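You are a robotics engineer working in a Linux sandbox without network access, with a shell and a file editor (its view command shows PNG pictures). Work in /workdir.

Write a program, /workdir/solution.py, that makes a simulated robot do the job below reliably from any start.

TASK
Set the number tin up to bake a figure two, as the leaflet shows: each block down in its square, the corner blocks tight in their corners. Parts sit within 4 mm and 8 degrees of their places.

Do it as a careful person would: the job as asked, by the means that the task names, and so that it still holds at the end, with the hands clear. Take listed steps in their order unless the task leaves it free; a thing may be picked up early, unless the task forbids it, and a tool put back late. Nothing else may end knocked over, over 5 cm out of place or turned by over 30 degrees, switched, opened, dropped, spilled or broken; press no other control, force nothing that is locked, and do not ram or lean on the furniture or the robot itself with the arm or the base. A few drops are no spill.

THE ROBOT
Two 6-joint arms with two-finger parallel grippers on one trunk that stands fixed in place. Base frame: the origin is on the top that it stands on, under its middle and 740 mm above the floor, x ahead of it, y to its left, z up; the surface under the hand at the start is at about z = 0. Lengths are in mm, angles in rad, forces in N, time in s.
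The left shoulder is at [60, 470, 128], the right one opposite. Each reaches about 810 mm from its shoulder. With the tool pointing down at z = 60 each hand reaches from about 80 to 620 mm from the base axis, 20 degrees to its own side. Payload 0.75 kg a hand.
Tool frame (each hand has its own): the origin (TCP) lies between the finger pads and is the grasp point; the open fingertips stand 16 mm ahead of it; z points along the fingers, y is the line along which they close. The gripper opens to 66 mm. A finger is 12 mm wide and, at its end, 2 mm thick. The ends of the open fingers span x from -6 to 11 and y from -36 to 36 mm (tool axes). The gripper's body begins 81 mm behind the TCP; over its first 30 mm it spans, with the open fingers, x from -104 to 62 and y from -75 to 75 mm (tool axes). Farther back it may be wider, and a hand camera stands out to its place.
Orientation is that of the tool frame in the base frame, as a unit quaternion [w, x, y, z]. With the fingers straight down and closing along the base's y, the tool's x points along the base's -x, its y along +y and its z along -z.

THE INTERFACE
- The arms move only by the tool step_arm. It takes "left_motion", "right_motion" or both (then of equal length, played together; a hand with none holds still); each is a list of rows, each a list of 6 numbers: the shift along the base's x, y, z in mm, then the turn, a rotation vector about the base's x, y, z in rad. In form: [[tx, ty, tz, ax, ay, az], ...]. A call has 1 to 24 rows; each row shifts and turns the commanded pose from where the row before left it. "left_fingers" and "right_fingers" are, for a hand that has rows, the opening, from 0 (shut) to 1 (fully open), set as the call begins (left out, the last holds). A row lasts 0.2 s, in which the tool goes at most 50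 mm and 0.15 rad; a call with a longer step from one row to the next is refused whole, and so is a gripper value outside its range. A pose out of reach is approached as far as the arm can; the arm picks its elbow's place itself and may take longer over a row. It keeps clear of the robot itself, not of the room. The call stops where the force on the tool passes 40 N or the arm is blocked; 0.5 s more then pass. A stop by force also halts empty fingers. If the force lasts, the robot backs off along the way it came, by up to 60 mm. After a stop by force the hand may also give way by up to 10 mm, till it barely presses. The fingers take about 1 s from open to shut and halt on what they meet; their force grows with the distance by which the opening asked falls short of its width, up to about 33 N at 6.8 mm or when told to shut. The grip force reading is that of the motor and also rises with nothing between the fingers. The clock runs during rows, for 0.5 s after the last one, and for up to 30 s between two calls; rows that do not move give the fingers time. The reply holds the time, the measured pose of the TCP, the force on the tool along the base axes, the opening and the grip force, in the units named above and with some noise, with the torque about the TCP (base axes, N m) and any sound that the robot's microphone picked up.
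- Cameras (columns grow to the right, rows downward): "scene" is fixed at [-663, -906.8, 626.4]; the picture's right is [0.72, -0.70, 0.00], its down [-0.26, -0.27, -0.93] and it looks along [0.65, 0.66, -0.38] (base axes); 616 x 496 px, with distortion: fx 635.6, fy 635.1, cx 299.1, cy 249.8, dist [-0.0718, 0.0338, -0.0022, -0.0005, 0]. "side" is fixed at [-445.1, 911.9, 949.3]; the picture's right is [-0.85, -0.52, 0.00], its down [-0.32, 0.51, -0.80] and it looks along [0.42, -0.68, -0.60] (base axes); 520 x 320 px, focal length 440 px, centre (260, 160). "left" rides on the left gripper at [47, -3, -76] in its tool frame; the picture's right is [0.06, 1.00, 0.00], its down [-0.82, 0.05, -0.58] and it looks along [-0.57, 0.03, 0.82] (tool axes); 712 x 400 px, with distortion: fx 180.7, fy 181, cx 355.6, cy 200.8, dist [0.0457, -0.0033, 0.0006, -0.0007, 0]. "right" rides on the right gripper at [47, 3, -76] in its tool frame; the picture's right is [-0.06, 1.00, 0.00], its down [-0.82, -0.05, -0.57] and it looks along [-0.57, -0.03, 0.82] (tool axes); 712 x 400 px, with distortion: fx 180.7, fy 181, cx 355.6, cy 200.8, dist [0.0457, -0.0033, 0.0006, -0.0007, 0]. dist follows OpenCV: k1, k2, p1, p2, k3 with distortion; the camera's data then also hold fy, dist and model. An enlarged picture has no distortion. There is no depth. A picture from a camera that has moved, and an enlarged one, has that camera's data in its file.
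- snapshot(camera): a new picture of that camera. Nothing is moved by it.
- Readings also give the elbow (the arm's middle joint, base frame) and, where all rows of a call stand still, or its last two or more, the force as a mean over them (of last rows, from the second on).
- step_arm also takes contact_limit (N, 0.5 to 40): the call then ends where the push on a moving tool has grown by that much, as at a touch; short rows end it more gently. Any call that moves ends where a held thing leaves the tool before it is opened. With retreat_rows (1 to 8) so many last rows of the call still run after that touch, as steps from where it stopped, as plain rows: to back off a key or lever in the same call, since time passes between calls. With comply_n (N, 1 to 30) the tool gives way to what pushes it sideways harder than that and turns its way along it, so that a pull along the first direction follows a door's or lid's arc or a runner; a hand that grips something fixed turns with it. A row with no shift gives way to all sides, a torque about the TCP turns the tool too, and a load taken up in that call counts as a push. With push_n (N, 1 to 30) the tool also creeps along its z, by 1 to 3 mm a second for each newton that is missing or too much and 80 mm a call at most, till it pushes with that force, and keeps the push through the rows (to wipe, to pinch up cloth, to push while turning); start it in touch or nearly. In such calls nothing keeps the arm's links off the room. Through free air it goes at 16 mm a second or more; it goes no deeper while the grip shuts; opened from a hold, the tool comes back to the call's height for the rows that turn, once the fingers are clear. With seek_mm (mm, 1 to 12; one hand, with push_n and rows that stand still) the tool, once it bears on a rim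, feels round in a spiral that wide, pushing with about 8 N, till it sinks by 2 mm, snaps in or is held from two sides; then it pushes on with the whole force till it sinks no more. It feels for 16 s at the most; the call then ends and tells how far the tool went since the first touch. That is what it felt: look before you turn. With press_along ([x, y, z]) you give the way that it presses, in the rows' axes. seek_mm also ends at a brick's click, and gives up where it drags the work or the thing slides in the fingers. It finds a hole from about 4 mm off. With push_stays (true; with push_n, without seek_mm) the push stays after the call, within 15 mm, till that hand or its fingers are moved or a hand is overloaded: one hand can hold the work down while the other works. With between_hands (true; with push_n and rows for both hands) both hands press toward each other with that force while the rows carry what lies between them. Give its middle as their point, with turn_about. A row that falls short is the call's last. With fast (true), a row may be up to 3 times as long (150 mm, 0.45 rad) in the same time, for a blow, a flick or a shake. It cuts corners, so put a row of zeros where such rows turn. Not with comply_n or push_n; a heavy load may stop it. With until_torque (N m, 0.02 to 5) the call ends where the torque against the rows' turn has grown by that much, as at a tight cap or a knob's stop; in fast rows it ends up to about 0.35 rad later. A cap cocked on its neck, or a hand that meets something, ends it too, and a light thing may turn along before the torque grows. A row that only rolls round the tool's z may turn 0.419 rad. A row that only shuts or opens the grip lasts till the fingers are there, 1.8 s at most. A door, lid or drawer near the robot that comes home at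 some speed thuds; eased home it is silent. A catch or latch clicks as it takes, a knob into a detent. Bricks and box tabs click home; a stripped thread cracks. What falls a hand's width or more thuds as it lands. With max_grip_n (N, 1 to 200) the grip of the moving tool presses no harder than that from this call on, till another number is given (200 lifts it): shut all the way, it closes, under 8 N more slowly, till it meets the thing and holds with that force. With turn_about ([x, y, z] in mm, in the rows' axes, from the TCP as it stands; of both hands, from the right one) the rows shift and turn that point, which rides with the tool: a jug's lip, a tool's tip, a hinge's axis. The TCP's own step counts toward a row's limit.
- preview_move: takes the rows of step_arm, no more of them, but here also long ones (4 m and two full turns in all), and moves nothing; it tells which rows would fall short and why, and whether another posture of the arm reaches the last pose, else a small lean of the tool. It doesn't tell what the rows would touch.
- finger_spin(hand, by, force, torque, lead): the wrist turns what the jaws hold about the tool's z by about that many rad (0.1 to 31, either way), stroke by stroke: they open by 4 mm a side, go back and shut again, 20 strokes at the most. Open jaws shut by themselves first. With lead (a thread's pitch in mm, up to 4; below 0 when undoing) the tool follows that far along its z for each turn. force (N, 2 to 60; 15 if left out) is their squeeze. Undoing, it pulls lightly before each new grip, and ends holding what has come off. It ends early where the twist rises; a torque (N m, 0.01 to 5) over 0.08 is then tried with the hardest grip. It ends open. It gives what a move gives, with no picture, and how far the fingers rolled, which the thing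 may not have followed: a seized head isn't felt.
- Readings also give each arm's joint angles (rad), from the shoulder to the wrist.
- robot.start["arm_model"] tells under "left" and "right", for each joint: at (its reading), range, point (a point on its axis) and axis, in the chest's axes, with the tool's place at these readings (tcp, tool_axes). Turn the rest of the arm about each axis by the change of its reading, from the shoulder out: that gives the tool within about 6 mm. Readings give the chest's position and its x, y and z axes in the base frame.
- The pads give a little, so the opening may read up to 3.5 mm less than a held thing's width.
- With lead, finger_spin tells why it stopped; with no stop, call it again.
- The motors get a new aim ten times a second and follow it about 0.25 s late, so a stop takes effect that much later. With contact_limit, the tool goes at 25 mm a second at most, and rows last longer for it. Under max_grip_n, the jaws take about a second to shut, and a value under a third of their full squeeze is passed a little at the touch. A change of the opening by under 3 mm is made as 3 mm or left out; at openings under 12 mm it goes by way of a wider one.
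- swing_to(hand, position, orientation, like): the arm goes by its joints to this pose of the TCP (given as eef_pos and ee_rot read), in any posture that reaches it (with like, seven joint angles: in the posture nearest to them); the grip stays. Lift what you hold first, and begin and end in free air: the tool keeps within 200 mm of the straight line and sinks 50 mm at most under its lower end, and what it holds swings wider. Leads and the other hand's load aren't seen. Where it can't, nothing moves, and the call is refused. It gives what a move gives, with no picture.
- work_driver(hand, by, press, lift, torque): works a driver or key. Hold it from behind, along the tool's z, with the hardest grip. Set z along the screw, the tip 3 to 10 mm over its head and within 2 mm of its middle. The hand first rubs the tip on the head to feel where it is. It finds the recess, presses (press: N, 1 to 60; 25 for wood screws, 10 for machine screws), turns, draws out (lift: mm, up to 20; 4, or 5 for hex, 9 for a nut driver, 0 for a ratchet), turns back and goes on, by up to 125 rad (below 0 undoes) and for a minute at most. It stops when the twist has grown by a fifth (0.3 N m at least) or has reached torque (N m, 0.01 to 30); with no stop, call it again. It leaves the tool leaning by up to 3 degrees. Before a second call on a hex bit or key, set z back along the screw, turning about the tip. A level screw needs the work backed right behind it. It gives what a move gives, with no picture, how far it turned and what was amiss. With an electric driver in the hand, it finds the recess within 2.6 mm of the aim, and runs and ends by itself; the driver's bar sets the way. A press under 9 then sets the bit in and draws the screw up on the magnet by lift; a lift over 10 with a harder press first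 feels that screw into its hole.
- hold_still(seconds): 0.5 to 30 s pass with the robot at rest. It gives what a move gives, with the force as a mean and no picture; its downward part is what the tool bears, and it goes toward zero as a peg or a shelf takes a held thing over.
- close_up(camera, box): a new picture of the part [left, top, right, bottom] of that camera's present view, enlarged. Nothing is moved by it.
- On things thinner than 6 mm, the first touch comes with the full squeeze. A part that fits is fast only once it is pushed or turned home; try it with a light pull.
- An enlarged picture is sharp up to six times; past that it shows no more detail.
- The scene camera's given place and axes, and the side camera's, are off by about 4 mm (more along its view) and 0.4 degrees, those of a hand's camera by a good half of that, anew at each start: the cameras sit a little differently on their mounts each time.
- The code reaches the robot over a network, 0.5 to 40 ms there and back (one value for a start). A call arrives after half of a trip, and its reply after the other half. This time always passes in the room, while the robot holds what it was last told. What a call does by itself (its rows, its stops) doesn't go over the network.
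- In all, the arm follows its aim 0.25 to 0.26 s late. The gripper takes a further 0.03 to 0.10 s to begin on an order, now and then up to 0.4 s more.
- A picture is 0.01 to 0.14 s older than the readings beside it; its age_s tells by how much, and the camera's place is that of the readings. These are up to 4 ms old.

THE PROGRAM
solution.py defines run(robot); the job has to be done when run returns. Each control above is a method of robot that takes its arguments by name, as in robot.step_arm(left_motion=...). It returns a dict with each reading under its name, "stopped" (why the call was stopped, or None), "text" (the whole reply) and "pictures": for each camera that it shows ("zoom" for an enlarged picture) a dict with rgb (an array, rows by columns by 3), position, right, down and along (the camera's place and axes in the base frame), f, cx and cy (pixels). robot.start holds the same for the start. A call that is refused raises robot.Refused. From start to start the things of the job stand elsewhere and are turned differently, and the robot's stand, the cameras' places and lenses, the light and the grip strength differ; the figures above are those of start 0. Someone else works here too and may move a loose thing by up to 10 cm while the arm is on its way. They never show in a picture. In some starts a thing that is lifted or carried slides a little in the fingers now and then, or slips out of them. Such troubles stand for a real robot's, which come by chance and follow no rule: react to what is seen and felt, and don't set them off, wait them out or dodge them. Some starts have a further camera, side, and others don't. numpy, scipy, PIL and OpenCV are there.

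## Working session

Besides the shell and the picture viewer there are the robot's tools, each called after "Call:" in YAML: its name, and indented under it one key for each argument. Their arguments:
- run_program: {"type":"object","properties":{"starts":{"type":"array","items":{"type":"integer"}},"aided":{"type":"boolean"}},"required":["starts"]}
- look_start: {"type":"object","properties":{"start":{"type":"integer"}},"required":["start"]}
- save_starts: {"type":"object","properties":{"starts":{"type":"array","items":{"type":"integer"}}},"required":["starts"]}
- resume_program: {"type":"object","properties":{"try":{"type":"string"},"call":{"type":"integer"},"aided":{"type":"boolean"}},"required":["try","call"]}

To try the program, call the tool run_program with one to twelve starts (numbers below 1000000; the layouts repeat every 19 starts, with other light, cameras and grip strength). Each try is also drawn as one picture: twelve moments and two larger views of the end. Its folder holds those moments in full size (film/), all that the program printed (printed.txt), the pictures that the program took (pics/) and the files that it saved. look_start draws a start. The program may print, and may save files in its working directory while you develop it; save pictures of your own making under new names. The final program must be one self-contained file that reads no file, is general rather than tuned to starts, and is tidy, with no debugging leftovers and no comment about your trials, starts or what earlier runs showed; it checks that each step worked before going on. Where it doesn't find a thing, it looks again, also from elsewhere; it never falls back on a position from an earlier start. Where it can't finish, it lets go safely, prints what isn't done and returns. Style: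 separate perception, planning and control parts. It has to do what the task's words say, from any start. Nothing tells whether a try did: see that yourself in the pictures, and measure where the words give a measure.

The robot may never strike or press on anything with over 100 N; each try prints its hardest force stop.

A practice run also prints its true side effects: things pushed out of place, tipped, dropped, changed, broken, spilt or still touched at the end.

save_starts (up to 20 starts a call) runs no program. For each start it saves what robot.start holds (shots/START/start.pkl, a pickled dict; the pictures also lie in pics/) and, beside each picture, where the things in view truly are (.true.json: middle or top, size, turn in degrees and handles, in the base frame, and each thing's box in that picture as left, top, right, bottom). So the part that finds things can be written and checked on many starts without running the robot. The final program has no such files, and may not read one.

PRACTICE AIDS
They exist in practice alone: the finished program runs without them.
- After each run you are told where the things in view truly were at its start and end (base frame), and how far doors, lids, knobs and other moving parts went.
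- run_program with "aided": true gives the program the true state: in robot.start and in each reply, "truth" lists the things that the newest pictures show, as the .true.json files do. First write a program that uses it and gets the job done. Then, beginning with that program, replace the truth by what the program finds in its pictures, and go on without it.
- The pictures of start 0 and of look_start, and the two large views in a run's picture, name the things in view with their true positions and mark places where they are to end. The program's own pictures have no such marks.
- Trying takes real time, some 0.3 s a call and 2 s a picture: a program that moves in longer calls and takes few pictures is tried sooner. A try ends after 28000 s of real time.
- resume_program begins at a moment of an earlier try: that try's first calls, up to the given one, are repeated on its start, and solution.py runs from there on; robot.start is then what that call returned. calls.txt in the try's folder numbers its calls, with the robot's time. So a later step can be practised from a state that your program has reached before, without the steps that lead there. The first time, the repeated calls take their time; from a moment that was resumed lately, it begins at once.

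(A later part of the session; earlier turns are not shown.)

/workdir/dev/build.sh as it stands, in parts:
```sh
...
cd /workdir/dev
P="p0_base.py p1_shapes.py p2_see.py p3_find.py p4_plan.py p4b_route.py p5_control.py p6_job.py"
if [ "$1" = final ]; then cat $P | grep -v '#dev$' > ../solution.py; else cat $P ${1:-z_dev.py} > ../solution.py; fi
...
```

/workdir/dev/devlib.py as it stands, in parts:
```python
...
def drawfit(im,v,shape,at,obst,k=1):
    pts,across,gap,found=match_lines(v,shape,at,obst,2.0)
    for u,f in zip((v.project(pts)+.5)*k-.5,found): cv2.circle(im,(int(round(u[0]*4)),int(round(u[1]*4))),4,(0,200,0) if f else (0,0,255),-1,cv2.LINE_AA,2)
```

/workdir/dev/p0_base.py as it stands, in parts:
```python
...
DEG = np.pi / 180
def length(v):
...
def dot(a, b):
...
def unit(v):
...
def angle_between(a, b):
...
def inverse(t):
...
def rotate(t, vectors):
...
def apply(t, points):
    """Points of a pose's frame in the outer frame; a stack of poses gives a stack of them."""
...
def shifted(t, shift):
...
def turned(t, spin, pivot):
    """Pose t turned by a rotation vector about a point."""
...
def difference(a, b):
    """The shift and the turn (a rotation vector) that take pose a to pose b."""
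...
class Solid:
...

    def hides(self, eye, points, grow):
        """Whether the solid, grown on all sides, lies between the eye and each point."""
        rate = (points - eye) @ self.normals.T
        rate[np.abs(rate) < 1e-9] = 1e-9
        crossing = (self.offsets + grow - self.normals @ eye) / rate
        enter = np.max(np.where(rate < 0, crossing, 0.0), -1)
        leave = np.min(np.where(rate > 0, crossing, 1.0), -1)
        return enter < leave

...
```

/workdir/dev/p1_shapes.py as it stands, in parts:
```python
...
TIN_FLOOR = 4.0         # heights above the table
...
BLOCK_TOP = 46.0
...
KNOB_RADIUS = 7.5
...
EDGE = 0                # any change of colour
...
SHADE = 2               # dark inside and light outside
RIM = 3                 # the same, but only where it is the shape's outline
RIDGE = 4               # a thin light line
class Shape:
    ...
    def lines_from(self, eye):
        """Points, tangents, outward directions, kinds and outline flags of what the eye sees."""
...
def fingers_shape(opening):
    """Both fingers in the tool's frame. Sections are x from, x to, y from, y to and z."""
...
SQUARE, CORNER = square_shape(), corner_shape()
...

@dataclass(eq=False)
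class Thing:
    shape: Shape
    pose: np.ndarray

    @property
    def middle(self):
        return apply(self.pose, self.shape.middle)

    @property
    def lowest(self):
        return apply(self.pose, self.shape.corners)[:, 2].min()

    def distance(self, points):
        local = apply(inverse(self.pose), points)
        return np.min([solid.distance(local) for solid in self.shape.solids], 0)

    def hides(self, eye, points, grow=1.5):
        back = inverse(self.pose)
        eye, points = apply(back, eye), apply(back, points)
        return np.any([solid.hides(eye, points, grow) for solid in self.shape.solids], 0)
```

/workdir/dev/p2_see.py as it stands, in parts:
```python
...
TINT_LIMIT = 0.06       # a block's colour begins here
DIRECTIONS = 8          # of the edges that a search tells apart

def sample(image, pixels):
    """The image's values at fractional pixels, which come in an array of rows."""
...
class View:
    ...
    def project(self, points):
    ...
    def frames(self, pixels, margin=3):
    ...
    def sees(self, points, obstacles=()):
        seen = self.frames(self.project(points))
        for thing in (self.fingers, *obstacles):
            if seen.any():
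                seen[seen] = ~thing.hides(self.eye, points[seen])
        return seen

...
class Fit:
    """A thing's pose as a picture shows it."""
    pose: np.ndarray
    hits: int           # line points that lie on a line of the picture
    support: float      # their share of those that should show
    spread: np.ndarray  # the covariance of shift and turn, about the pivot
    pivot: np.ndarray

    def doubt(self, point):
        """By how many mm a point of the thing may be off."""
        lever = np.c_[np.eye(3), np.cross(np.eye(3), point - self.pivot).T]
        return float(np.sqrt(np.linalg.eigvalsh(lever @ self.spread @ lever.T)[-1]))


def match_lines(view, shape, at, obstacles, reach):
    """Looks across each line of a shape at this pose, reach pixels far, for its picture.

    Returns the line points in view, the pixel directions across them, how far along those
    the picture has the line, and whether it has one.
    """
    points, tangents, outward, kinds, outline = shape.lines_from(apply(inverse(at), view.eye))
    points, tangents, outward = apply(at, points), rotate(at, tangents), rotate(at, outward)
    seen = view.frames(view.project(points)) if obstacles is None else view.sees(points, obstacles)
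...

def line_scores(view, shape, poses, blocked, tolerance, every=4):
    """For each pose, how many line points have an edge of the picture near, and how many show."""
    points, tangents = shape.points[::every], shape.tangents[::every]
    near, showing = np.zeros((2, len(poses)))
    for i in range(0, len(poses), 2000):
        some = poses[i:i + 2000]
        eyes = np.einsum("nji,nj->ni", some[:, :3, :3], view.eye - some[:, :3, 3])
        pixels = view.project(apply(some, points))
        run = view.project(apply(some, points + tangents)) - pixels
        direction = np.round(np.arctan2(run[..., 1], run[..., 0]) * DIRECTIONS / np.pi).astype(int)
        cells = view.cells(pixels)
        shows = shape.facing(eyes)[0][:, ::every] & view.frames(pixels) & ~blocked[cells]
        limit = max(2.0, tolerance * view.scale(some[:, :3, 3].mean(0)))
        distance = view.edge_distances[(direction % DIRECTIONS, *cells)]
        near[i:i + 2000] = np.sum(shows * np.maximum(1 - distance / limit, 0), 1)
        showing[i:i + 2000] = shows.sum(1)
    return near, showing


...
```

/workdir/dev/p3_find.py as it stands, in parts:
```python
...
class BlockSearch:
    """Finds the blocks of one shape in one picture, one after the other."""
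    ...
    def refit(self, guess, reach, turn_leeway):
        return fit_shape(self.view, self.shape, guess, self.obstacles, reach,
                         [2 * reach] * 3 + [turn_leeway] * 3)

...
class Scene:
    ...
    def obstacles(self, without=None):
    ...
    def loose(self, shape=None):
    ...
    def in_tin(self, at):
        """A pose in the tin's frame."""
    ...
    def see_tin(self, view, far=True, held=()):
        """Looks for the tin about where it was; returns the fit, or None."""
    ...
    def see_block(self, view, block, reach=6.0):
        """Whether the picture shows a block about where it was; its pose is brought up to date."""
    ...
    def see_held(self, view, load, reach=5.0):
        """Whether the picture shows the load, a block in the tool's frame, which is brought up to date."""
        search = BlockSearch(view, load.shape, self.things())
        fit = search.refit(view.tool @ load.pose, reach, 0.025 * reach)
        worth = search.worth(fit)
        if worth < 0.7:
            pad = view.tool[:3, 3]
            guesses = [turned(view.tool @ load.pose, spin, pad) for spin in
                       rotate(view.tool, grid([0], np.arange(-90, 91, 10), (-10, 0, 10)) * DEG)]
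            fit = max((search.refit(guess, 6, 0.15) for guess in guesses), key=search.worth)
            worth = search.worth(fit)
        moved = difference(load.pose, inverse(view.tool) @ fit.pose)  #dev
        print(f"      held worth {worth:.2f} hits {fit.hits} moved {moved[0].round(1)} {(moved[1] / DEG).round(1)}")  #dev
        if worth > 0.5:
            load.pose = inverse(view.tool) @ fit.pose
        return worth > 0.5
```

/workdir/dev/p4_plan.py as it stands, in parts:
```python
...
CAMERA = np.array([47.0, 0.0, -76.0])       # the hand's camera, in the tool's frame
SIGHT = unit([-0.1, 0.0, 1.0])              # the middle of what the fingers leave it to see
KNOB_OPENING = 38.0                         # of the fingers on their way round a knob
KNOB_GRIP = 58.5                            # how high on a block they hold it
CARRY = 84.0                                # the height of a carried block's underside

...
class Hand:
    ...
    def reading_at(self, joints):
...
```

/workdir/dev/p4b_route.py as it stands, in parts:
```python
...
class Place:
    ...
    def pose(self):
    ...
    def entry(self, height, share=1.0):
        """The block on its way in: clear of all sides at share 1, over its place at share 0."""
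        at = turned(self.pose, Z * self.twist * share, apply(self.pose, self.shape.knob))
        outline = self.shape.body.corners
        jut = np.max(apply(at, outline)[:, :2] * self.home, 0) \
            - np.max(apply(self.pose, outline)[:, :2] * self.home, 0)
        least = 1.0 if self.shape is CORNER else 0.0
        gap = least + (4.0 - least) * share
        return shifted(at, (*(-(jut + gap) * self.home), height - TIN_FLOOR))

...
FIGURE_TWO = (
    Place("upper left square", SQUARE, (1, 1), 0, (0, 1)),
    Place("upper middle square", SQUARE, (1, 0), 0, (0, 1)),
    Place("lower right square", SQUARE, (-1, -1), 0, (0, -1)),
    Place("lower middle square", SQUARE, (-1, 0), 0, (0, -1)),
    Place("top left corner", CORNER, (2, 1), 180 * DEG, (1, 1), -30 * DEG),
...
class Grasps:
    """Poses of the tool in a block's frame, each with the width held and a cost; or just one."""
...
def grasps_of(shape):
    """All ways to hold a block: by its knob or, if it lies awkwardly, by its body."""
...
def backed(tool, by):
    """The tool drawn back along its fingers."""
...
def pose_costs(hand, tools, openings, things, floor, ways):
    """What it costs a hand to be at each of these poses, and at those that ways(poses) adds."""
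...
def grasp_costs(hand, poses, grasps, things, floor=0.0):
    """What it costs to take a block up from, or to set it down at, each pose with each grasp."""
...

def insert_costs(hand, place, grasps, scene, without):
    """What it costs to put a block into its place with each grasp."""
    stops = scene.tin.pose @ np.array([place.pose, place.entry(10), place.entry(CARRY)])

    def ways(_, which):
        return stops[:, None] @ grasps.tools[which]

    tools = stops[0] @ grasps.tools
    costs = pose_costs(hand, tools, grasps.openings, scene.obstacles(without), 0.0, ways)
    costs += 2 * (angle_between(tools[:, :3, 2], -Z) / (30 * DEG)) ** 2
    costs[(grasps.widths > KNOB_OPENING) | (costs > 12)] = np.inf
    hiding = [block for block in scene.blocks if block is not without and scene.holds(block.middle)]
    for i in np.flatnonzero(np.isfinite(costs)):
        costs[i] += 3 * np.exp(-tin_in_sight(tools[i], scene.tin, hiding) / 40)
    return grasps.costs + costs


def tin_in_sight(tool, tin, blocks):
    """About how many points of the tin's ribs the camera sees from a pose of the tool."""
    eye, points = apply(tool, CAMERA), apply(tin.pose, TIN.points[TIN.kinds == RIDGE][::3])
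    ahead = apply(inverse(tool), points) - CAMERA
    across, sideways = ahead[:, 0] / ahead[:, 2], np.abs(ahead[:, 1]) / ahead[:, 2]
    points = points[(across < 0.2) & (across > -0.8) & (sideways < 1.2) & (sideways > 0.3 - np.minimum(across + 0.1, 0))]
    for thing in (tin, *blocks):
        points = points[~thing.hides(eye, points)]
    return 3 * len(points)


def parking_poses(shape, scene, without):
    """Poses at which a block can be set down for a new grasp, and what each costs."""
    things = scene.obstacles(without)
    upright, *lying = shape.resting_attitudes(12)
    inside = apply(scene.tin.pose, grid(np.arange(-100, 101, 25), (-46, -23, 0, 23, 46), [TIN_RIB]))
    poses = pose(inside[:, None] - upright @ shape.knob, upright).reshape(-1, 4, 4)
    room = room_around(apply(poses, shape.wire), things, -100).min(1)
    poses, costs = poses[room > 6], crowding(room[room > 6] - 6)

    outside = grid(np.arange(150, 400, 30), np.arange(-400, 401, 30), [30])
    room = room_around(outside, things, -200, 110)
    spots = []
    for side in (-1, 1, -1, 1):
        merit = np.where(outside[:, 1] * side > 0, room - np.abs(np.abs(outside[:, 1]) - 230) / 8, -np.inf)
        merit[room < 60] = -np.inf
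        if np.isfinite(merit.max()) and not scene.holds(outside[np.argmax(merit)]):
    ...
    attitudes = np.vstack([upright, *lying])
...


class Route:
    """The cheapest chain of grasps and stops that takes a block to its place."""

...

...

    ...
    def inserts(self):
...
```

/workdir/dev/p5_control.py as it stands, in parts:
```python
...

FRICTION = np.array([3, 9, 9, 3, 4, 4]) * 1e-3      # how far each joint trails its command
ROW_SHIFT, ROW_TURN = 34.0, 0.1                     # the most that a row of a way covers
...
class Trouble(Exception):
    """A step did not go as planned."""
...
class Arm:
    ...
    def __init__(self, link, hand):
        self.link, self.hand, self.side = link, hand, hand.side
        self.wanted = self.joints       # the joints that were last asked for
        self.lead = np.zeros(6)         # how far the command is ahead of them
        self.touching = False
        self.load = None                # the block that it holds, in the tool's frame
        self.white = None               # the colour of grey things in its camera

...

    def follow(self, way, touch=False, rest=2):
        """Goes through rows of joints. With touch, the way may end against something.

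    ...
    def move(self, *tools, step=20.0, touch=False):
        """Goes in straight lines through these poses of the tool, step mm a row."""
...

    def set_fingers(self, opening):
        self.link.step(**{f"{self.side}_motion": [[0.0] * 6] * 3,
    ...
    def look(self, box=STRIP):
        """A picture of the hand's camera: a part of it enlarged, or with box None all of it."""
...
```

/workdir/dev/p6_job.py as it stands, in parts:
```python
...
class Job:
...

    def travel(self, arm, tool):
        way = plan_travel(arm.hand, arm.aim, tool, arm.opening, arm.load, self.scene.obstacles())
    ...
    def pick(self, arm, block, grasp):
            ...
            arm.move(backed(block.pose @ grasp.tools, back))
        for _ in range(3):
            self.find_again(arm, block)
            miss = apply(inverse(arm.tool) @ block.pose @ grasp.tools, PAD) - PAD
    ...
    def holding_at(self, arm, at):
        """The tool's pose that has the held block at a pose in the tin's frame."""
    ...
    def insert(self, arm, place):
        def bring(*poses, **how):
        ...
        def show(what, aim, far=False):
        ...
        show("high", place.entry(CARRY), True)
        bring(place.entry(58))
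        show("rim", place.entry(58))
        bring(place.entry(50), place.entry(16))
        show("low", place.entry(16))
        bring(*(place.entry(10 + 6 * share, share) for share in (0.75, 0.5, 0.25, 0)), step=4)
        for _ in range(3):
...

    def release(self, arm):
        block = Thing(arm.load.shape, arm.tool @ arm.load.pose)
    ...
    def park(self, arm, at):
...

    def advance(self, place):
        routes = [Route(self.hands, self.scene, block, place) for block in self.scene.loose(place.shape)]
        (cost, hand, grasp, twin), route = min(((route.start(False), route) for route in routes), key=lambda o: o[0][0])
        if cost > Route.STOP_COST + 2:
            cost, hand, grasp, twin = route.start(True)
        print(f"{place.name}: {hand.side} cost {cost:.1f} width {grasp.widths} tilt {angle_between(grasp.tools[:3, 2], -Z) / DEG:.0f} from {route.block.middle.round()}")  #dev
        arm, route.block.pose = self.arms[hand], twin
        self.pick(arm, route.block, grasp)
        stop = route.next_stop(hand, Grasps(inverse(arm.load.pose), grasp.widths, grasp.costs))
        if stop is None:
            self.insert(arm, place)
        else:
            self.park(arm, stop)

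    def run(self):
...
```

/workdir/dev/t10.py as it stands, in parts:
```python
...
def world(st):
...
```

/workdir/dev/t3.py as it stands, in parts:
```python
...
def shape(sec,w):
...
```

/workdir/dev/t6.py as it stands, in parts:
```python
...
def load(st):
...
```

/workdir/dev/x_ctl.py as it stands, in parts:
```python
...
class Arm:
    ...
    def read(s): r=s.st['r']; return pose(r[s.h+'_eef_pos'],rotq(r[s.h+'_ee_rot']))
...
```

View /tmp/v.png

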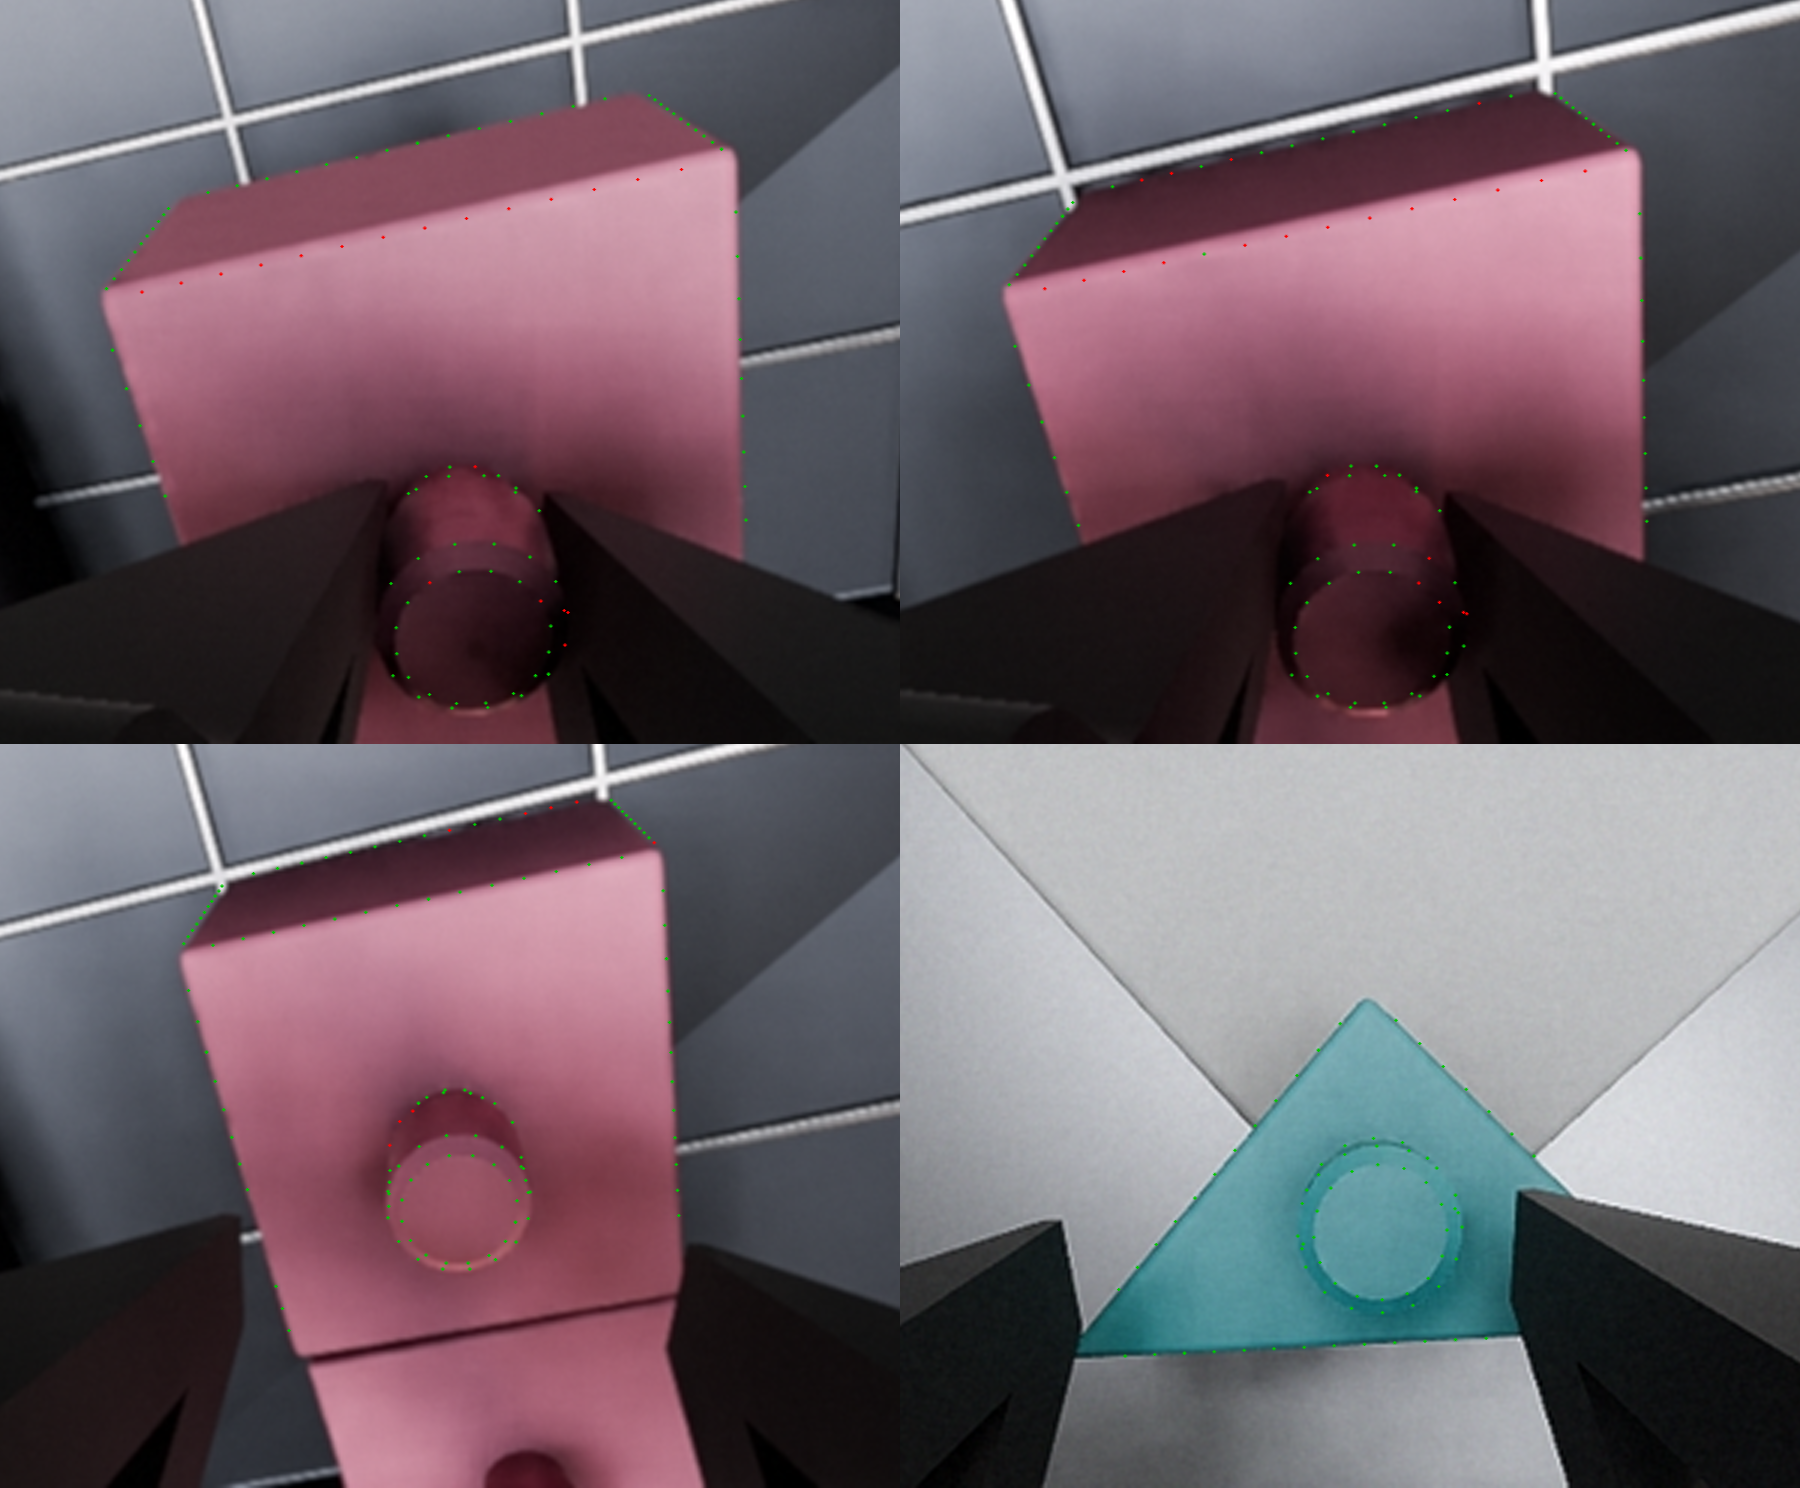

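```bash
cd /workdir/dev; cat > ed.py <<'E'
def sub(f,a,b,n=1):
    s=open(f).read(); assert s.count(a)==n,(f,a,s.count(a)); open(f,'w').write(s.replace(a,b))
def between(f,a,b,new):
    s=open(f).read(); i=s.index(a); j=s.index(b,i) if b else len(s); open(f,'w').write(s[:i]+new+s[j:])
E
python - <<'E'
from ed import *
f='p2_see.py'
between(f,'def match_lines','def line_scores','''@dataclass
class Matches:
    """Points on a shape's lines, and where across those lines a picture has them."""
    points: np.ndarray
    across: np.ndarray      # directions in the picture
    gaps: np.ndarray        # pixels along those
    found: np.ndarray
    weights: np.ndarray     # less on lines that are seen end on
    reach: np.ndarray       # pixels that were searched


def match_lines(view, shape, at, obstacles, reach):
    """Looks across each line of a shape at this pose, reach mm far, for its picture."""
    lines = shape.lines_from(apply(inverse(at), view.eye))
    points = apply(at, lines[0])
    seen = view.frames(view.project(points)) if obstacles is None else view.sees(points, obstacles)
    if not seen.any():
        return None
    points, (_, tangents, outward, kinds, outline) = points[seen], (a[seen] for a in lines)
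    pixels, scale = view.project(points), view.scale(points.mean(0))
    run = (view.project(points + 0.3 * rotate(at, tangents)) - pixels) / 0.3
    along = unit(run)
    across = along[:, ::-1] * (-1, 1)
    inward = dot(view.project(points + 0.3 * rotate(at, outward)) - pixels, across) < 0
    across[inward] *= -1

    soft = (kinds == EDGE) & ~outline
    reach = np.maximum(2.0, scale * np.where(soft, max(reach, SOFT_EDGE), reach))
    step = 0.5 if reach.max() < 7 else 1.0
    offsets = np.arange(-np.ceil(reach.max() + 4), np.ceil(reach.max() + 4) + 0.1, step)
    track = pixels[:, None] + across[:, None] * offsets[:, None]
    colours = np.mean([sample(view.rgb, track + side * along[:, None]) for side in (-1, 0, 1)], 0)
    slopes = gaussian_filter1d(colours, 0.9 / step, 1, order=1) / step
    response = np.where(np.isin(kinds, (SHADE, RIM))[:, None], slopes.mean(2), length(slopes) / 1.5)
    ridges, width = kinds == RIDGE, max(1.1, 0.6 * scale) / step
    response[ridges] = -gaussian_filter1d(colours[ridges].mean(2), width, 1, order=2) * width ** 2
    found = response > 1.5
    if isinstance(shape, BlockShape):
        tints = shape.tint * sample(view.tint, track)
        fading = -gaussian_filter1d(np.clip(tints, 0, 2.5 * TINT_LIMIT), 1.2 / step, 1, order=1) / step
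        response = np.sqrt(response) + 100 * (outline & (reach > 3))[:, None] * np.maximum(fading, 0)
        found &= np.roll(tints, round(2 / step), 1) > TINT_LIMIT / 2
    found &= (response >= np.roll(response, 1, 1)) & (response >= np.roll(response, -1, 1))
    distance = offsets / reach[:, None]
    worth = np.where(found & (np.abs(distance) <= 1), response, 0)
    rows, best = np.arange(len(points)), np.argmax(worth * np.exp(-0.5 * distance ** 2), 1)
    before, peak, after = (response[rows, best + i] for i in (-1, 0, 1))
    between = np.clip(0.5 * (before - after) / np.minimum(before - 2 * peak + after, -1e-6), -1, 1)
    return Matches(points, across, offsets[best] + step * between, worth[rows, best] > 0,
                   np.clip(length(run) / scale, 0.2, 1), reach)


def fit_shape(view, shape, guess, obstacles, reach, leeway):
    """Moves a shape from a guessed pose till its lines lie on those of the picture.

    reach (mm) is how far the lines are first looked for. leeway tells how far the guess may
    be off: in mm along, and in rad about, the base's three axes. With obstacles None, not
    even the fingers count as hiding anything.
    """
    at, stiffness = guess, np.diag(1 / np.asarray(leeway, float) ** 2)
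    middle = shape.points.mean(0)
    for stage in (*(reach * 0.6 ** np.arange(np.log(1.2 / reach) / np.log(0.6))), 1.0, 0.8):
        lines, pivot = match_lines(view, shape, at, obstacles, stage), apply(at, middle)
        if lines is None:
            return Fit(at, 0, 0.0)
        pixels, slack = view.project(lines.points), lines.reach / 4
        pull = np.stack([dot(view.project(lines.points + 0.1 * axis) - pixels, lines.across)
                         for axis in np.eye(3)], -1) / 0.1
        rows = np.c_[pull, np.cross(lines.points - pivot, pull)]
        moved = np.r_[pivot - apply(guess, middle), difference(guess, at)[1]]
        misses = lines.gaps / 2
        for _ in range(6):
            weights = lines.found * lines.weights / (slack ** 2 + misses ** 2) / 2
            change = np.linalg.solve(rows.T @ (rows * weights[:, None]) + stiffness,
                                     rows.T @ (weights * lines.gaps) - stiffness @ moved)
            misses = lines.gaps - rows @ change
        at = shifted(turned(at, change[3:], pivot), change[:3])
    hits = lines.weights @ (lines.found & (np.abs(misses) < 2 * slack))
    return Fit(at, round(hits), hits / lines.weights.sum())


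''')
between(f,'    spread: np.ndarray','\n\n@dataclass\nclass Matches','')
sub(f,'DIRECTIONS = 8 ','SOFT_EDGE = 1.7         # by how many mm the shading may shift a rounded edge within the outline\nDIRECTIONS = 8 ')
sub(f,'''        for thing in (self.fingers, *obstacles):
            if seen.any():
                seen[seen] = ~thing.hides(self.eye, points[seen])''','''        for thing in (self.fingers, *obstacles):
            if seen.any():
                seen[seen] = ~thing.hides(self.eye, points[seen], 1.0 if thing is self.fingers else 0.3)''')
sub('p1_shapes.py','def hides(self, eye, points, grow=1.5):','def hides(self, eye, points, grow):')

f='p5_control.py'
between(f,'FRICTION = ','STRIP','''FRICTION = np.array([2.5, 15.5, 2.5, 3.5, 1.5, 3]) * 1e-3    # how far each joint trails its command
JITTER = 0.003                                      # by how much a joint's resting place varies
ROW_SHIFT, ROW_TURN = 34.0, 0.1                     # the most that a row of a way covers
''')
between(f,'        self.wanted = self.joints       #','        self.touching = False','''        self.wanted = self.joints       # the joints that were last asked for
        self.command = self.joints      # what the motors were told for that
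        self.droop = np.zeros(6)        # by how much they stay short of it, friction apart
''')
between(f,'    def follow','    def travel','''    def follow(self, way, touch=False):
        """Goes through rows of joints. With touch, the way may end against something.

        A free arm learns from each miss. One that touches something does not, so that it
        never presses harder from move to move.
        """
        way = np.vstack([self.wanted, way])
        start, rows = self.joints, []
        lead = self.command - self.droop - self.wanted if self.touching else np.zeros(6)
        moving = np.minimum(np.ptp(way, axis=0) / JITTER, 1)
        for before, joints in zip(way, way[1:]):
            heading = np.sign(joints - before) * (np.abs(joints - before) > 1e-5)
            lead = np.where(heading, (1 - moving) * lead * self.touching + moving * heading * FRICTION, lead)
            command = joints + lead + self.droop
            shift, spin = difference(self.hand.reading_at(self.command), self.hand.reading_at(command))
            parts = int(max(length(shift) / 49, length(spin) / 0.148)) + 1
            rows += [(np.r_[shift, spin] / parts).tolist()] * parts
            self.command = command
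        rows += [[0.0] * 6] * 2
        stopped = None
        for i in range(0, len(rows), 24):
            stopped = stopped or self.link.step(**{f"{self.side}_motion": rows[i:i + 24]})
        self.wanted, self.touching = way[-1], touch and not stopped
        if stopped:
            self.wanted, self.command = self.joints, self.joints + self.droop
            raise Trouble(f"the {self.side} arm was stopped: {stopped}")
        if not touch:
            gain = min(0.45 + 2 * np.abs(self.joints - start).max(), 0.9)
            self.droop += gain * np.clip(self.wanted - self.joints, -0.03, 0.03)
            self.wanted = self.joints

''')
sub(f,'    def set_fingers','''    def settle(self, tool, point, within, tries=3):
        """Moves to a pose, and again till a point of the tool's frame is level with its place.

        within tells by how many mm it may be off sideways and in height.
        """
        for _ in range(tries):
            miss = apply(self.tool, point) - apply(tool, point)
            if length(miss[:2]) > within[0] or abs(miss[2]) > within[1]:
                self.move(tool)

    def set_fingers''')

f='p4_plan.py'
sub(f,'CARRY = 84.0 ','CARRY = 94.0 ')
sub(f,'SIGHT = unit','CAMERA_AXES = np.array([[0, -0.82, -0.57], [1, 0, 0], [0, -0.57, 0.82]])\nSIGHT = unit')
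f='p4b_route.py'
between(f,'def insert_costs','def parking_poses','''def insert_costs(hand, place, grasps, scene, without):
    """What it costs to put a block into its place with each grasp."""
    stops = scene.tin.pose @ np.array([place.pose, place.entry(10), place.entry(CARRY)])
    inside = [block for block in scene.blocks if block is not without and scene.holds(block.middle)]
    things = [thing for thing in scene.obstacles() if thing not in scene.blocks] + inside
    tools = stops[0] @ grasps.tools
    costs = pose_costs(hand, tools, grasps.openings, things, 0.0,
                       lambda _, which: stops[:, None] @ grasps.tools[which])
    costs += 2 * (angle_between(tools[:, :3, 2], -Z) / (30 * DEG)) ** 2
    costs[(grasps.widths > KNOB_OPENING) | (costs > 12)] = np.inf
    block = Thing(place.shape, stops[0])
    for i in np.flatnonzero(np.isfinite(costs)):
        costs[i] += 10 * np.exp(-lines_in_sight(tools[i], scene.tin, [block, *inside]) / 14)
        costs[i] += 4 * np.exp(-lines_in_sight(tools[i], block, [scene.tin, *inside]) / 8)
    return grasps.costs + costs


def lines_in_sight(tool, thing, others):
    """How many line points of a thing a hand would see from a pose, in the worst direction."""
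    eye = apply(tool, CAMERA)
    points, tangents, *_ = thing.shape.lines_from(apply(inverse(thing.pose), eye))
    points = apply(thing.pose, points)
    right, down, along = ((apply(inverse(tool), points) - CAMERA) @ CAMERA_AXES).T
    seen = (np.abs(right) < 0.95 * along) & (down < 0) & (down > -1.05 * along)
    if isinstance(thing.shape, BlockShape):
        seen &= points[:, 2] < thing.pose[2, 3] + BLOCK_TOP - 0.01
    for other in (Thing(fingers_shape(2 * KNOB_RADIUS), tool), *others):
        seen[seen] = ~other.hides(eye, points[seen], 0.5)
    level = tangents[seen, :2]
    return np.linalg.eigvalsh(level.T @ level)[0]


''')
between(f,'class Route',None,'''@dataclass
class Start:
    """How the move of a block begins. twin is that of its look-alike poses which is meant."""
    cost: float
    hand: Hand
    grasp: Grasps
    block: Thing
    twin: np.ndarray


class Route:
    """The cheapest chain of grasps and stops that takes one of some blocks to a place."""

    STOP_COST = 4.0

    def __init__(self, hands, scene, blocks, place):
        self.hands, self.scene, self.place = hands, scene, place
        self.grasps, self.block = grasps_of(place.shape), blocks[0]
        self.inserts = {hand: insert_costs(hand, place, self.grasps, scene, self.block) for hand in hands}
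        self.start = self.cheapest(blocks, self.inserts)
        if self.start.cost > self.STOP_COST + 2:
            anyhow = {hand: np.zeros(len(self.grasps.costs)) for hand in hands}
            self.block = self.cheapest(blocks, anyhow).block
            self.start = min(self.start, self.cheapest([self.block], self.parking[2]),
                             key=lambda start: start.cost)
        self.block = self.start.block

    def cheapest(self, blocks, onward):
        """The best start, given what it costs to go on with each grasp of each hand."""
        starts = []
        for block in blocks:
            twins, things = block.pose @ block.shape.symmetries, self.scene.obstacles(block)
            for hand in self.hands:
                costs = grasp_costs(hand, twins, self.grasps, things, block.lowest) + onward[hand]
                twin, grasp = np.unravel_index(np.argmin(costs), costs.shape)
                starts.append(Start(costs.min(), hand, self.grasps[grasp], block, twins[twin]))
        return min(starts, key=lambda start: start.cost)

    @cached_property
    def parking(self):
        """Poses to stop at, the cost of going on from each, and that by way of one with each grasp."""
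        poses, fees = parking_poses(self.place.shape, self.scene, self.block)
        things = self.scene.obstacles(self.block)
        holds = {hand: grasp_costs(hand, poses, self.grasps, things) for hand in self.hands}
        onward = self.inserts
        for _ in range(2):
            rest = self.STOP_COST + fees + np.min([holds[hand] + onward[hand] for hand in holds], (0, 2))
            onward = {hand: np.minimum(self.inserts[hand], np.min(holds[hand] + rest[:, None], 0))
                      for hand in holds}
        return poses, rest, onward

    def next_stop(self, hand, load, width):
        """Where to set down the block that a hand now holds; None for its place."""
        grasp = Grasps(inverse(load.pose)[None], np.array([width]), np.zeros(1))
        direct = insert_costs(hand, self.place, grasp, self.scene, self.block)[0]
        if direct < self.STOP_COST + 2:
            return None
        poses, rest, _ = self.parking
        costs = grasp_costs(hand, poses, grasp, self.scene.obstacles(self.block))[:, 0]
        costs += np.minimum(rest, 100)
        return None if direct <= costs.min() else poses[np.argmin(costs)]
''')
sub(f,'''        least = 1.0 if self.shape is CORNER else 0.0''','''        least = 0.5 if self.shape is CORNER else 0.0''')

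f='p6_job.py'
between(f,'    def advance','    def run','''    def advance(self, place):
        blocks = self.scene.loose(place.shape)
        route = Route(self.hands, self.scene, [b for b in blocks if self.scene.holds(b.middle)][:1] or blocks, place)
        start = route.start
        print(f"{place.name}: {start.hand.side} cost {start.cost:.1f} width {start.grasp.widths} tilt {angle_between(start.grasp.tools[:3, 2], -Z) / DEG:.0f} from {route.block.middle.round()}")  #dev
        arm, start.block.pose = self.arms[start.hand], start.twin
        self.pick(arm, start.block, start.grasp)
        stop = route.next_stop(arm.hand, arm.load, start.grasp.widths)
        if stop is None:
            self.insert(arm, place)
        else:
            self.park(arm, stop)

''')
between(f,'        for _ in range(3):\n            at, shift, spin = show("over"','    def release','''        show("over", place.entry(11, 0))
        for attempt in range(4):
            arm.settle(self.holding_at(arm, place.entry(11, 0)), arm.load.pose[:3, 3], (0.7, 2.5))
            print("   settled", (self.scene.in_tin(arm.tool @ arm.load.pose)[:3, 3] - place.entry(11, 0)[:3, 3]).round(1))  #dev
            bring(place.entry(TIN_FLOOR - 2, 0), step=4, touch=True)
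            print("   pressed", (self.scene.in_tin(arm.tool @ arm.load.pose)[:3, 3] - place.entry(TIN_FLOOR, 0)[:3, 3]).round(1))  #dev
            if place.shape is CORNER:
                arm.move(shifted(arm.aim, rotate(self.scene.tin.pose, (*place.home, 0.5)) * 2), step=2, touch=True)
            show("down", place.pose)
            block = Thing(arm.load.shape, arm.tool @ arm.load.pose)
            arm.set_fingers(KNOB_OPENING)
            arm.load = None
            self.scene.blocks.append(block)
            view = arm.look()
            self.scene.see_tin(view, False)
            self.scene.see_block(view, block, 4)
            shift, spin = place.miss(self.scene.in_tin(block.pose))
            print("   opened", shift.round(1), (spin / DEG).round(1))  #dev
            if attempt == 3 or length(spin[:2]) < 2 * DEG and np.abs(shift[:2]).max() < 1.6:
                break
            arm.set_fingers(0)
            self.scene.blocks.remove(block)
            arm.load = Thing(block.shape, inverse(arm.tool) @ block.pose)
            arm.move(shifted(arm.tool, 6 * Z))
            show("again", place.entry(11, 0))
        arm.move(backed(arm.tool, 45))
        view = arm.look()
        self.scene.see_tin(view, False)
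        self.scene.see_block(view, block, 3)
        shift, spin = place.miss(self.scene.in_tin(block.pose))
        print("   released", shift.round(1), (spin / DEG).round(1))  #dev
        self.scene.placed[place] = block

''')
sub(f,'place.entry(10 + 6 * share, share)','place.entry(11 + 5 * share, share)')
sub(f,'''        bring(place.entry(58))
        show("rim", place.entry(58))
''','''        bring(place.entry(60))
        show("rim", place.entry(60))
        arm.settle(self.holding_at(arm, place.entry(57)), arm.load.pose[:3, 3], (1.5, 4))
''')
sub(f,'bring(place.entry(50), place.entry(16))','bring(place.entry(16), step=12)')
f='p3_find.py'
sub(f,'''        search = BlockSearch(view, load.shape, self.things())
        fit = search.refit(view.tool @ load.pose, reach, 0.025 * reach)
        worth = search.worth(fit)
        if worth < 0.7:''','''        search = BlockSearch(view, load.shape, self.things())
        fit = search.refit(view.tool @ load.pose, reach, 0.025 * reach)
        worth = search.worth(fit)
        if worth < 0.55:''')
sub(f,'''        return fit_shape(self.view, self.shape, guess, self.obstacles, reach,
                         [2 * reach] * 3 + [turn_leeway] * 3)''','''        return fit_shape(self.view, self.shape, guess, self.obstacles, reach,
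                         [2 * reach, 2 * reach, 5] + [turn_leeway] * 3)''')
sub('devlib.py','pts,across,gap,found=match_lines(v,shape,at,obst,2.0)','m=match_lines(v,shape,at,obst,0.8)\n    if m is None: return\n    pts,found=m.points,m.found&(np.abs(m.gaps)<m.reach/2)')
E
cat > t10b.py <<'E'
from t10 import *
for st in map(int,sys.argv[1:]):
    hands,sc=world(st); out=[]
    for pl in FIGURE_TWO:
        t=time.time(); r=Route(hands,sc,sc.loose(pl.shape),pl); s=r.start; q=r.next_stop(s.hand,Thing(pl.shape,inverse(s.grasp.tools)),s.grasp.widths)
        az=np.arctan2(*(pl.pose@s.grasp.tools)[1::-1,0])/DEG
        out.append(f'{s.hand.side[0]} {s.cost:.1f} t{angle_between(s.grasp.tools[:3,2],-Z)/DEG:.0f} '+(f'a{az:.0f}' if q is None else str(sc.in_tin(q)[:3,3].round()))+f' {time.time()-t:.1f}s'); s.block.pose=sc.tin.pose@pl.pose; sc.placed[pl]=s.block
    print(st,' | '.join(out))
E
python t10b.py 12 4 6;  python t14.py 010_start12 23 30 41 58 69 72 143 157 | cut -c1-120
```

```text
12 l 0.3 t0 a-135 1.7s | l 0.2 t0 a-135 1.1s | l 0.3 t0 a45 1.0s | l 0.2 t0 a135 1.1s | r 7.2 t20 a-105 3.2s | r 3.0 t0 a135 0.6s | r 4.8 t10 a-120 0.9s | r 3.5 t0 a105 1.2s
4 l 0.3 t0 a-135 0.8s | l 0.2 t0 a-135 0.8s | l 0.3 t0 a135 1.0s | l 0.2 t0 a135 0.8s | l 7.0 t20 a-165 2.8s | r 9.9 t30 a75 2.0s | r 8.5 t15 [ 11. -36.   6.] 2.6s | r 4.6 t15 a90 1.0s
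6 l 0.3 t0 a-135 1.1s | l 0.2 t0 a-135 1.1s | l 0.7 t0 a45 1.2s | l 0.2 t0 a135 1.2s | r 4.9 t10 a-135 0.6s | r 3.0 t0 a135 0.8s | r 3.1 t0 a-120 1.2s | r 3.2 t0 a105 1.1s
      square at [225. 353.  35.] worth 0.85 hits 95 moved [-0.2  0.1 -0. ] [ 0.1  0.  -0.3]
      held worth 0.78 hits 87 moved [-0.3  1.2  0.2] [-1.5 -0.1 -2.2]
      tin far=False hits 190 support 0.98 moved [-0.5  0.3 -0.2] [-0.1 -0.1 -0.2]
      held worth 0.75 hits 49 moved [-0.6 -0.5  0.7] [ 0.4  0.  -0.6]
      tin far=False hits 59 support 0.94 moved [-0.1  0.   0.3] [ 0. -0.  0.]
      held worth 0.86 hits 82 moved [ 0.3 -0.4 -1.5] [ 0.1 -0.3  0.1]
      tin far=False hits 259 support 0.92 moved [0.1 0.1 0.2] [-0.  -0.  -0.2]
      held worth 0.81 hits 76 moved [-0.1 -0.9 -1.2] [ 0.5 -0.8  0.9]
      tin far=False hits 154 support 0.98 moved [0.4 0.2 0.4] [-0.1  0.2 -0.1]
      square at [317.   9.  27.] worth 0.78 hits 92 moved [ 0.1 -1.2  2.5] [-0.9  0.2 -0.7]
      corner at [ 360. -304.   32.] worth 0.87 hits 66 moved [ 1.2  3.7 -0.3] [0.6 0.2 0.4]
      held worth 0.70 hits 42 moved [ 1.3  5.1 -2. ] [-2.6  0.2 -4.7]
      tin far=False hits 6 support 1.00 moved [-0.1  1.6  0. ] [-0.  -0.   0.1]
```

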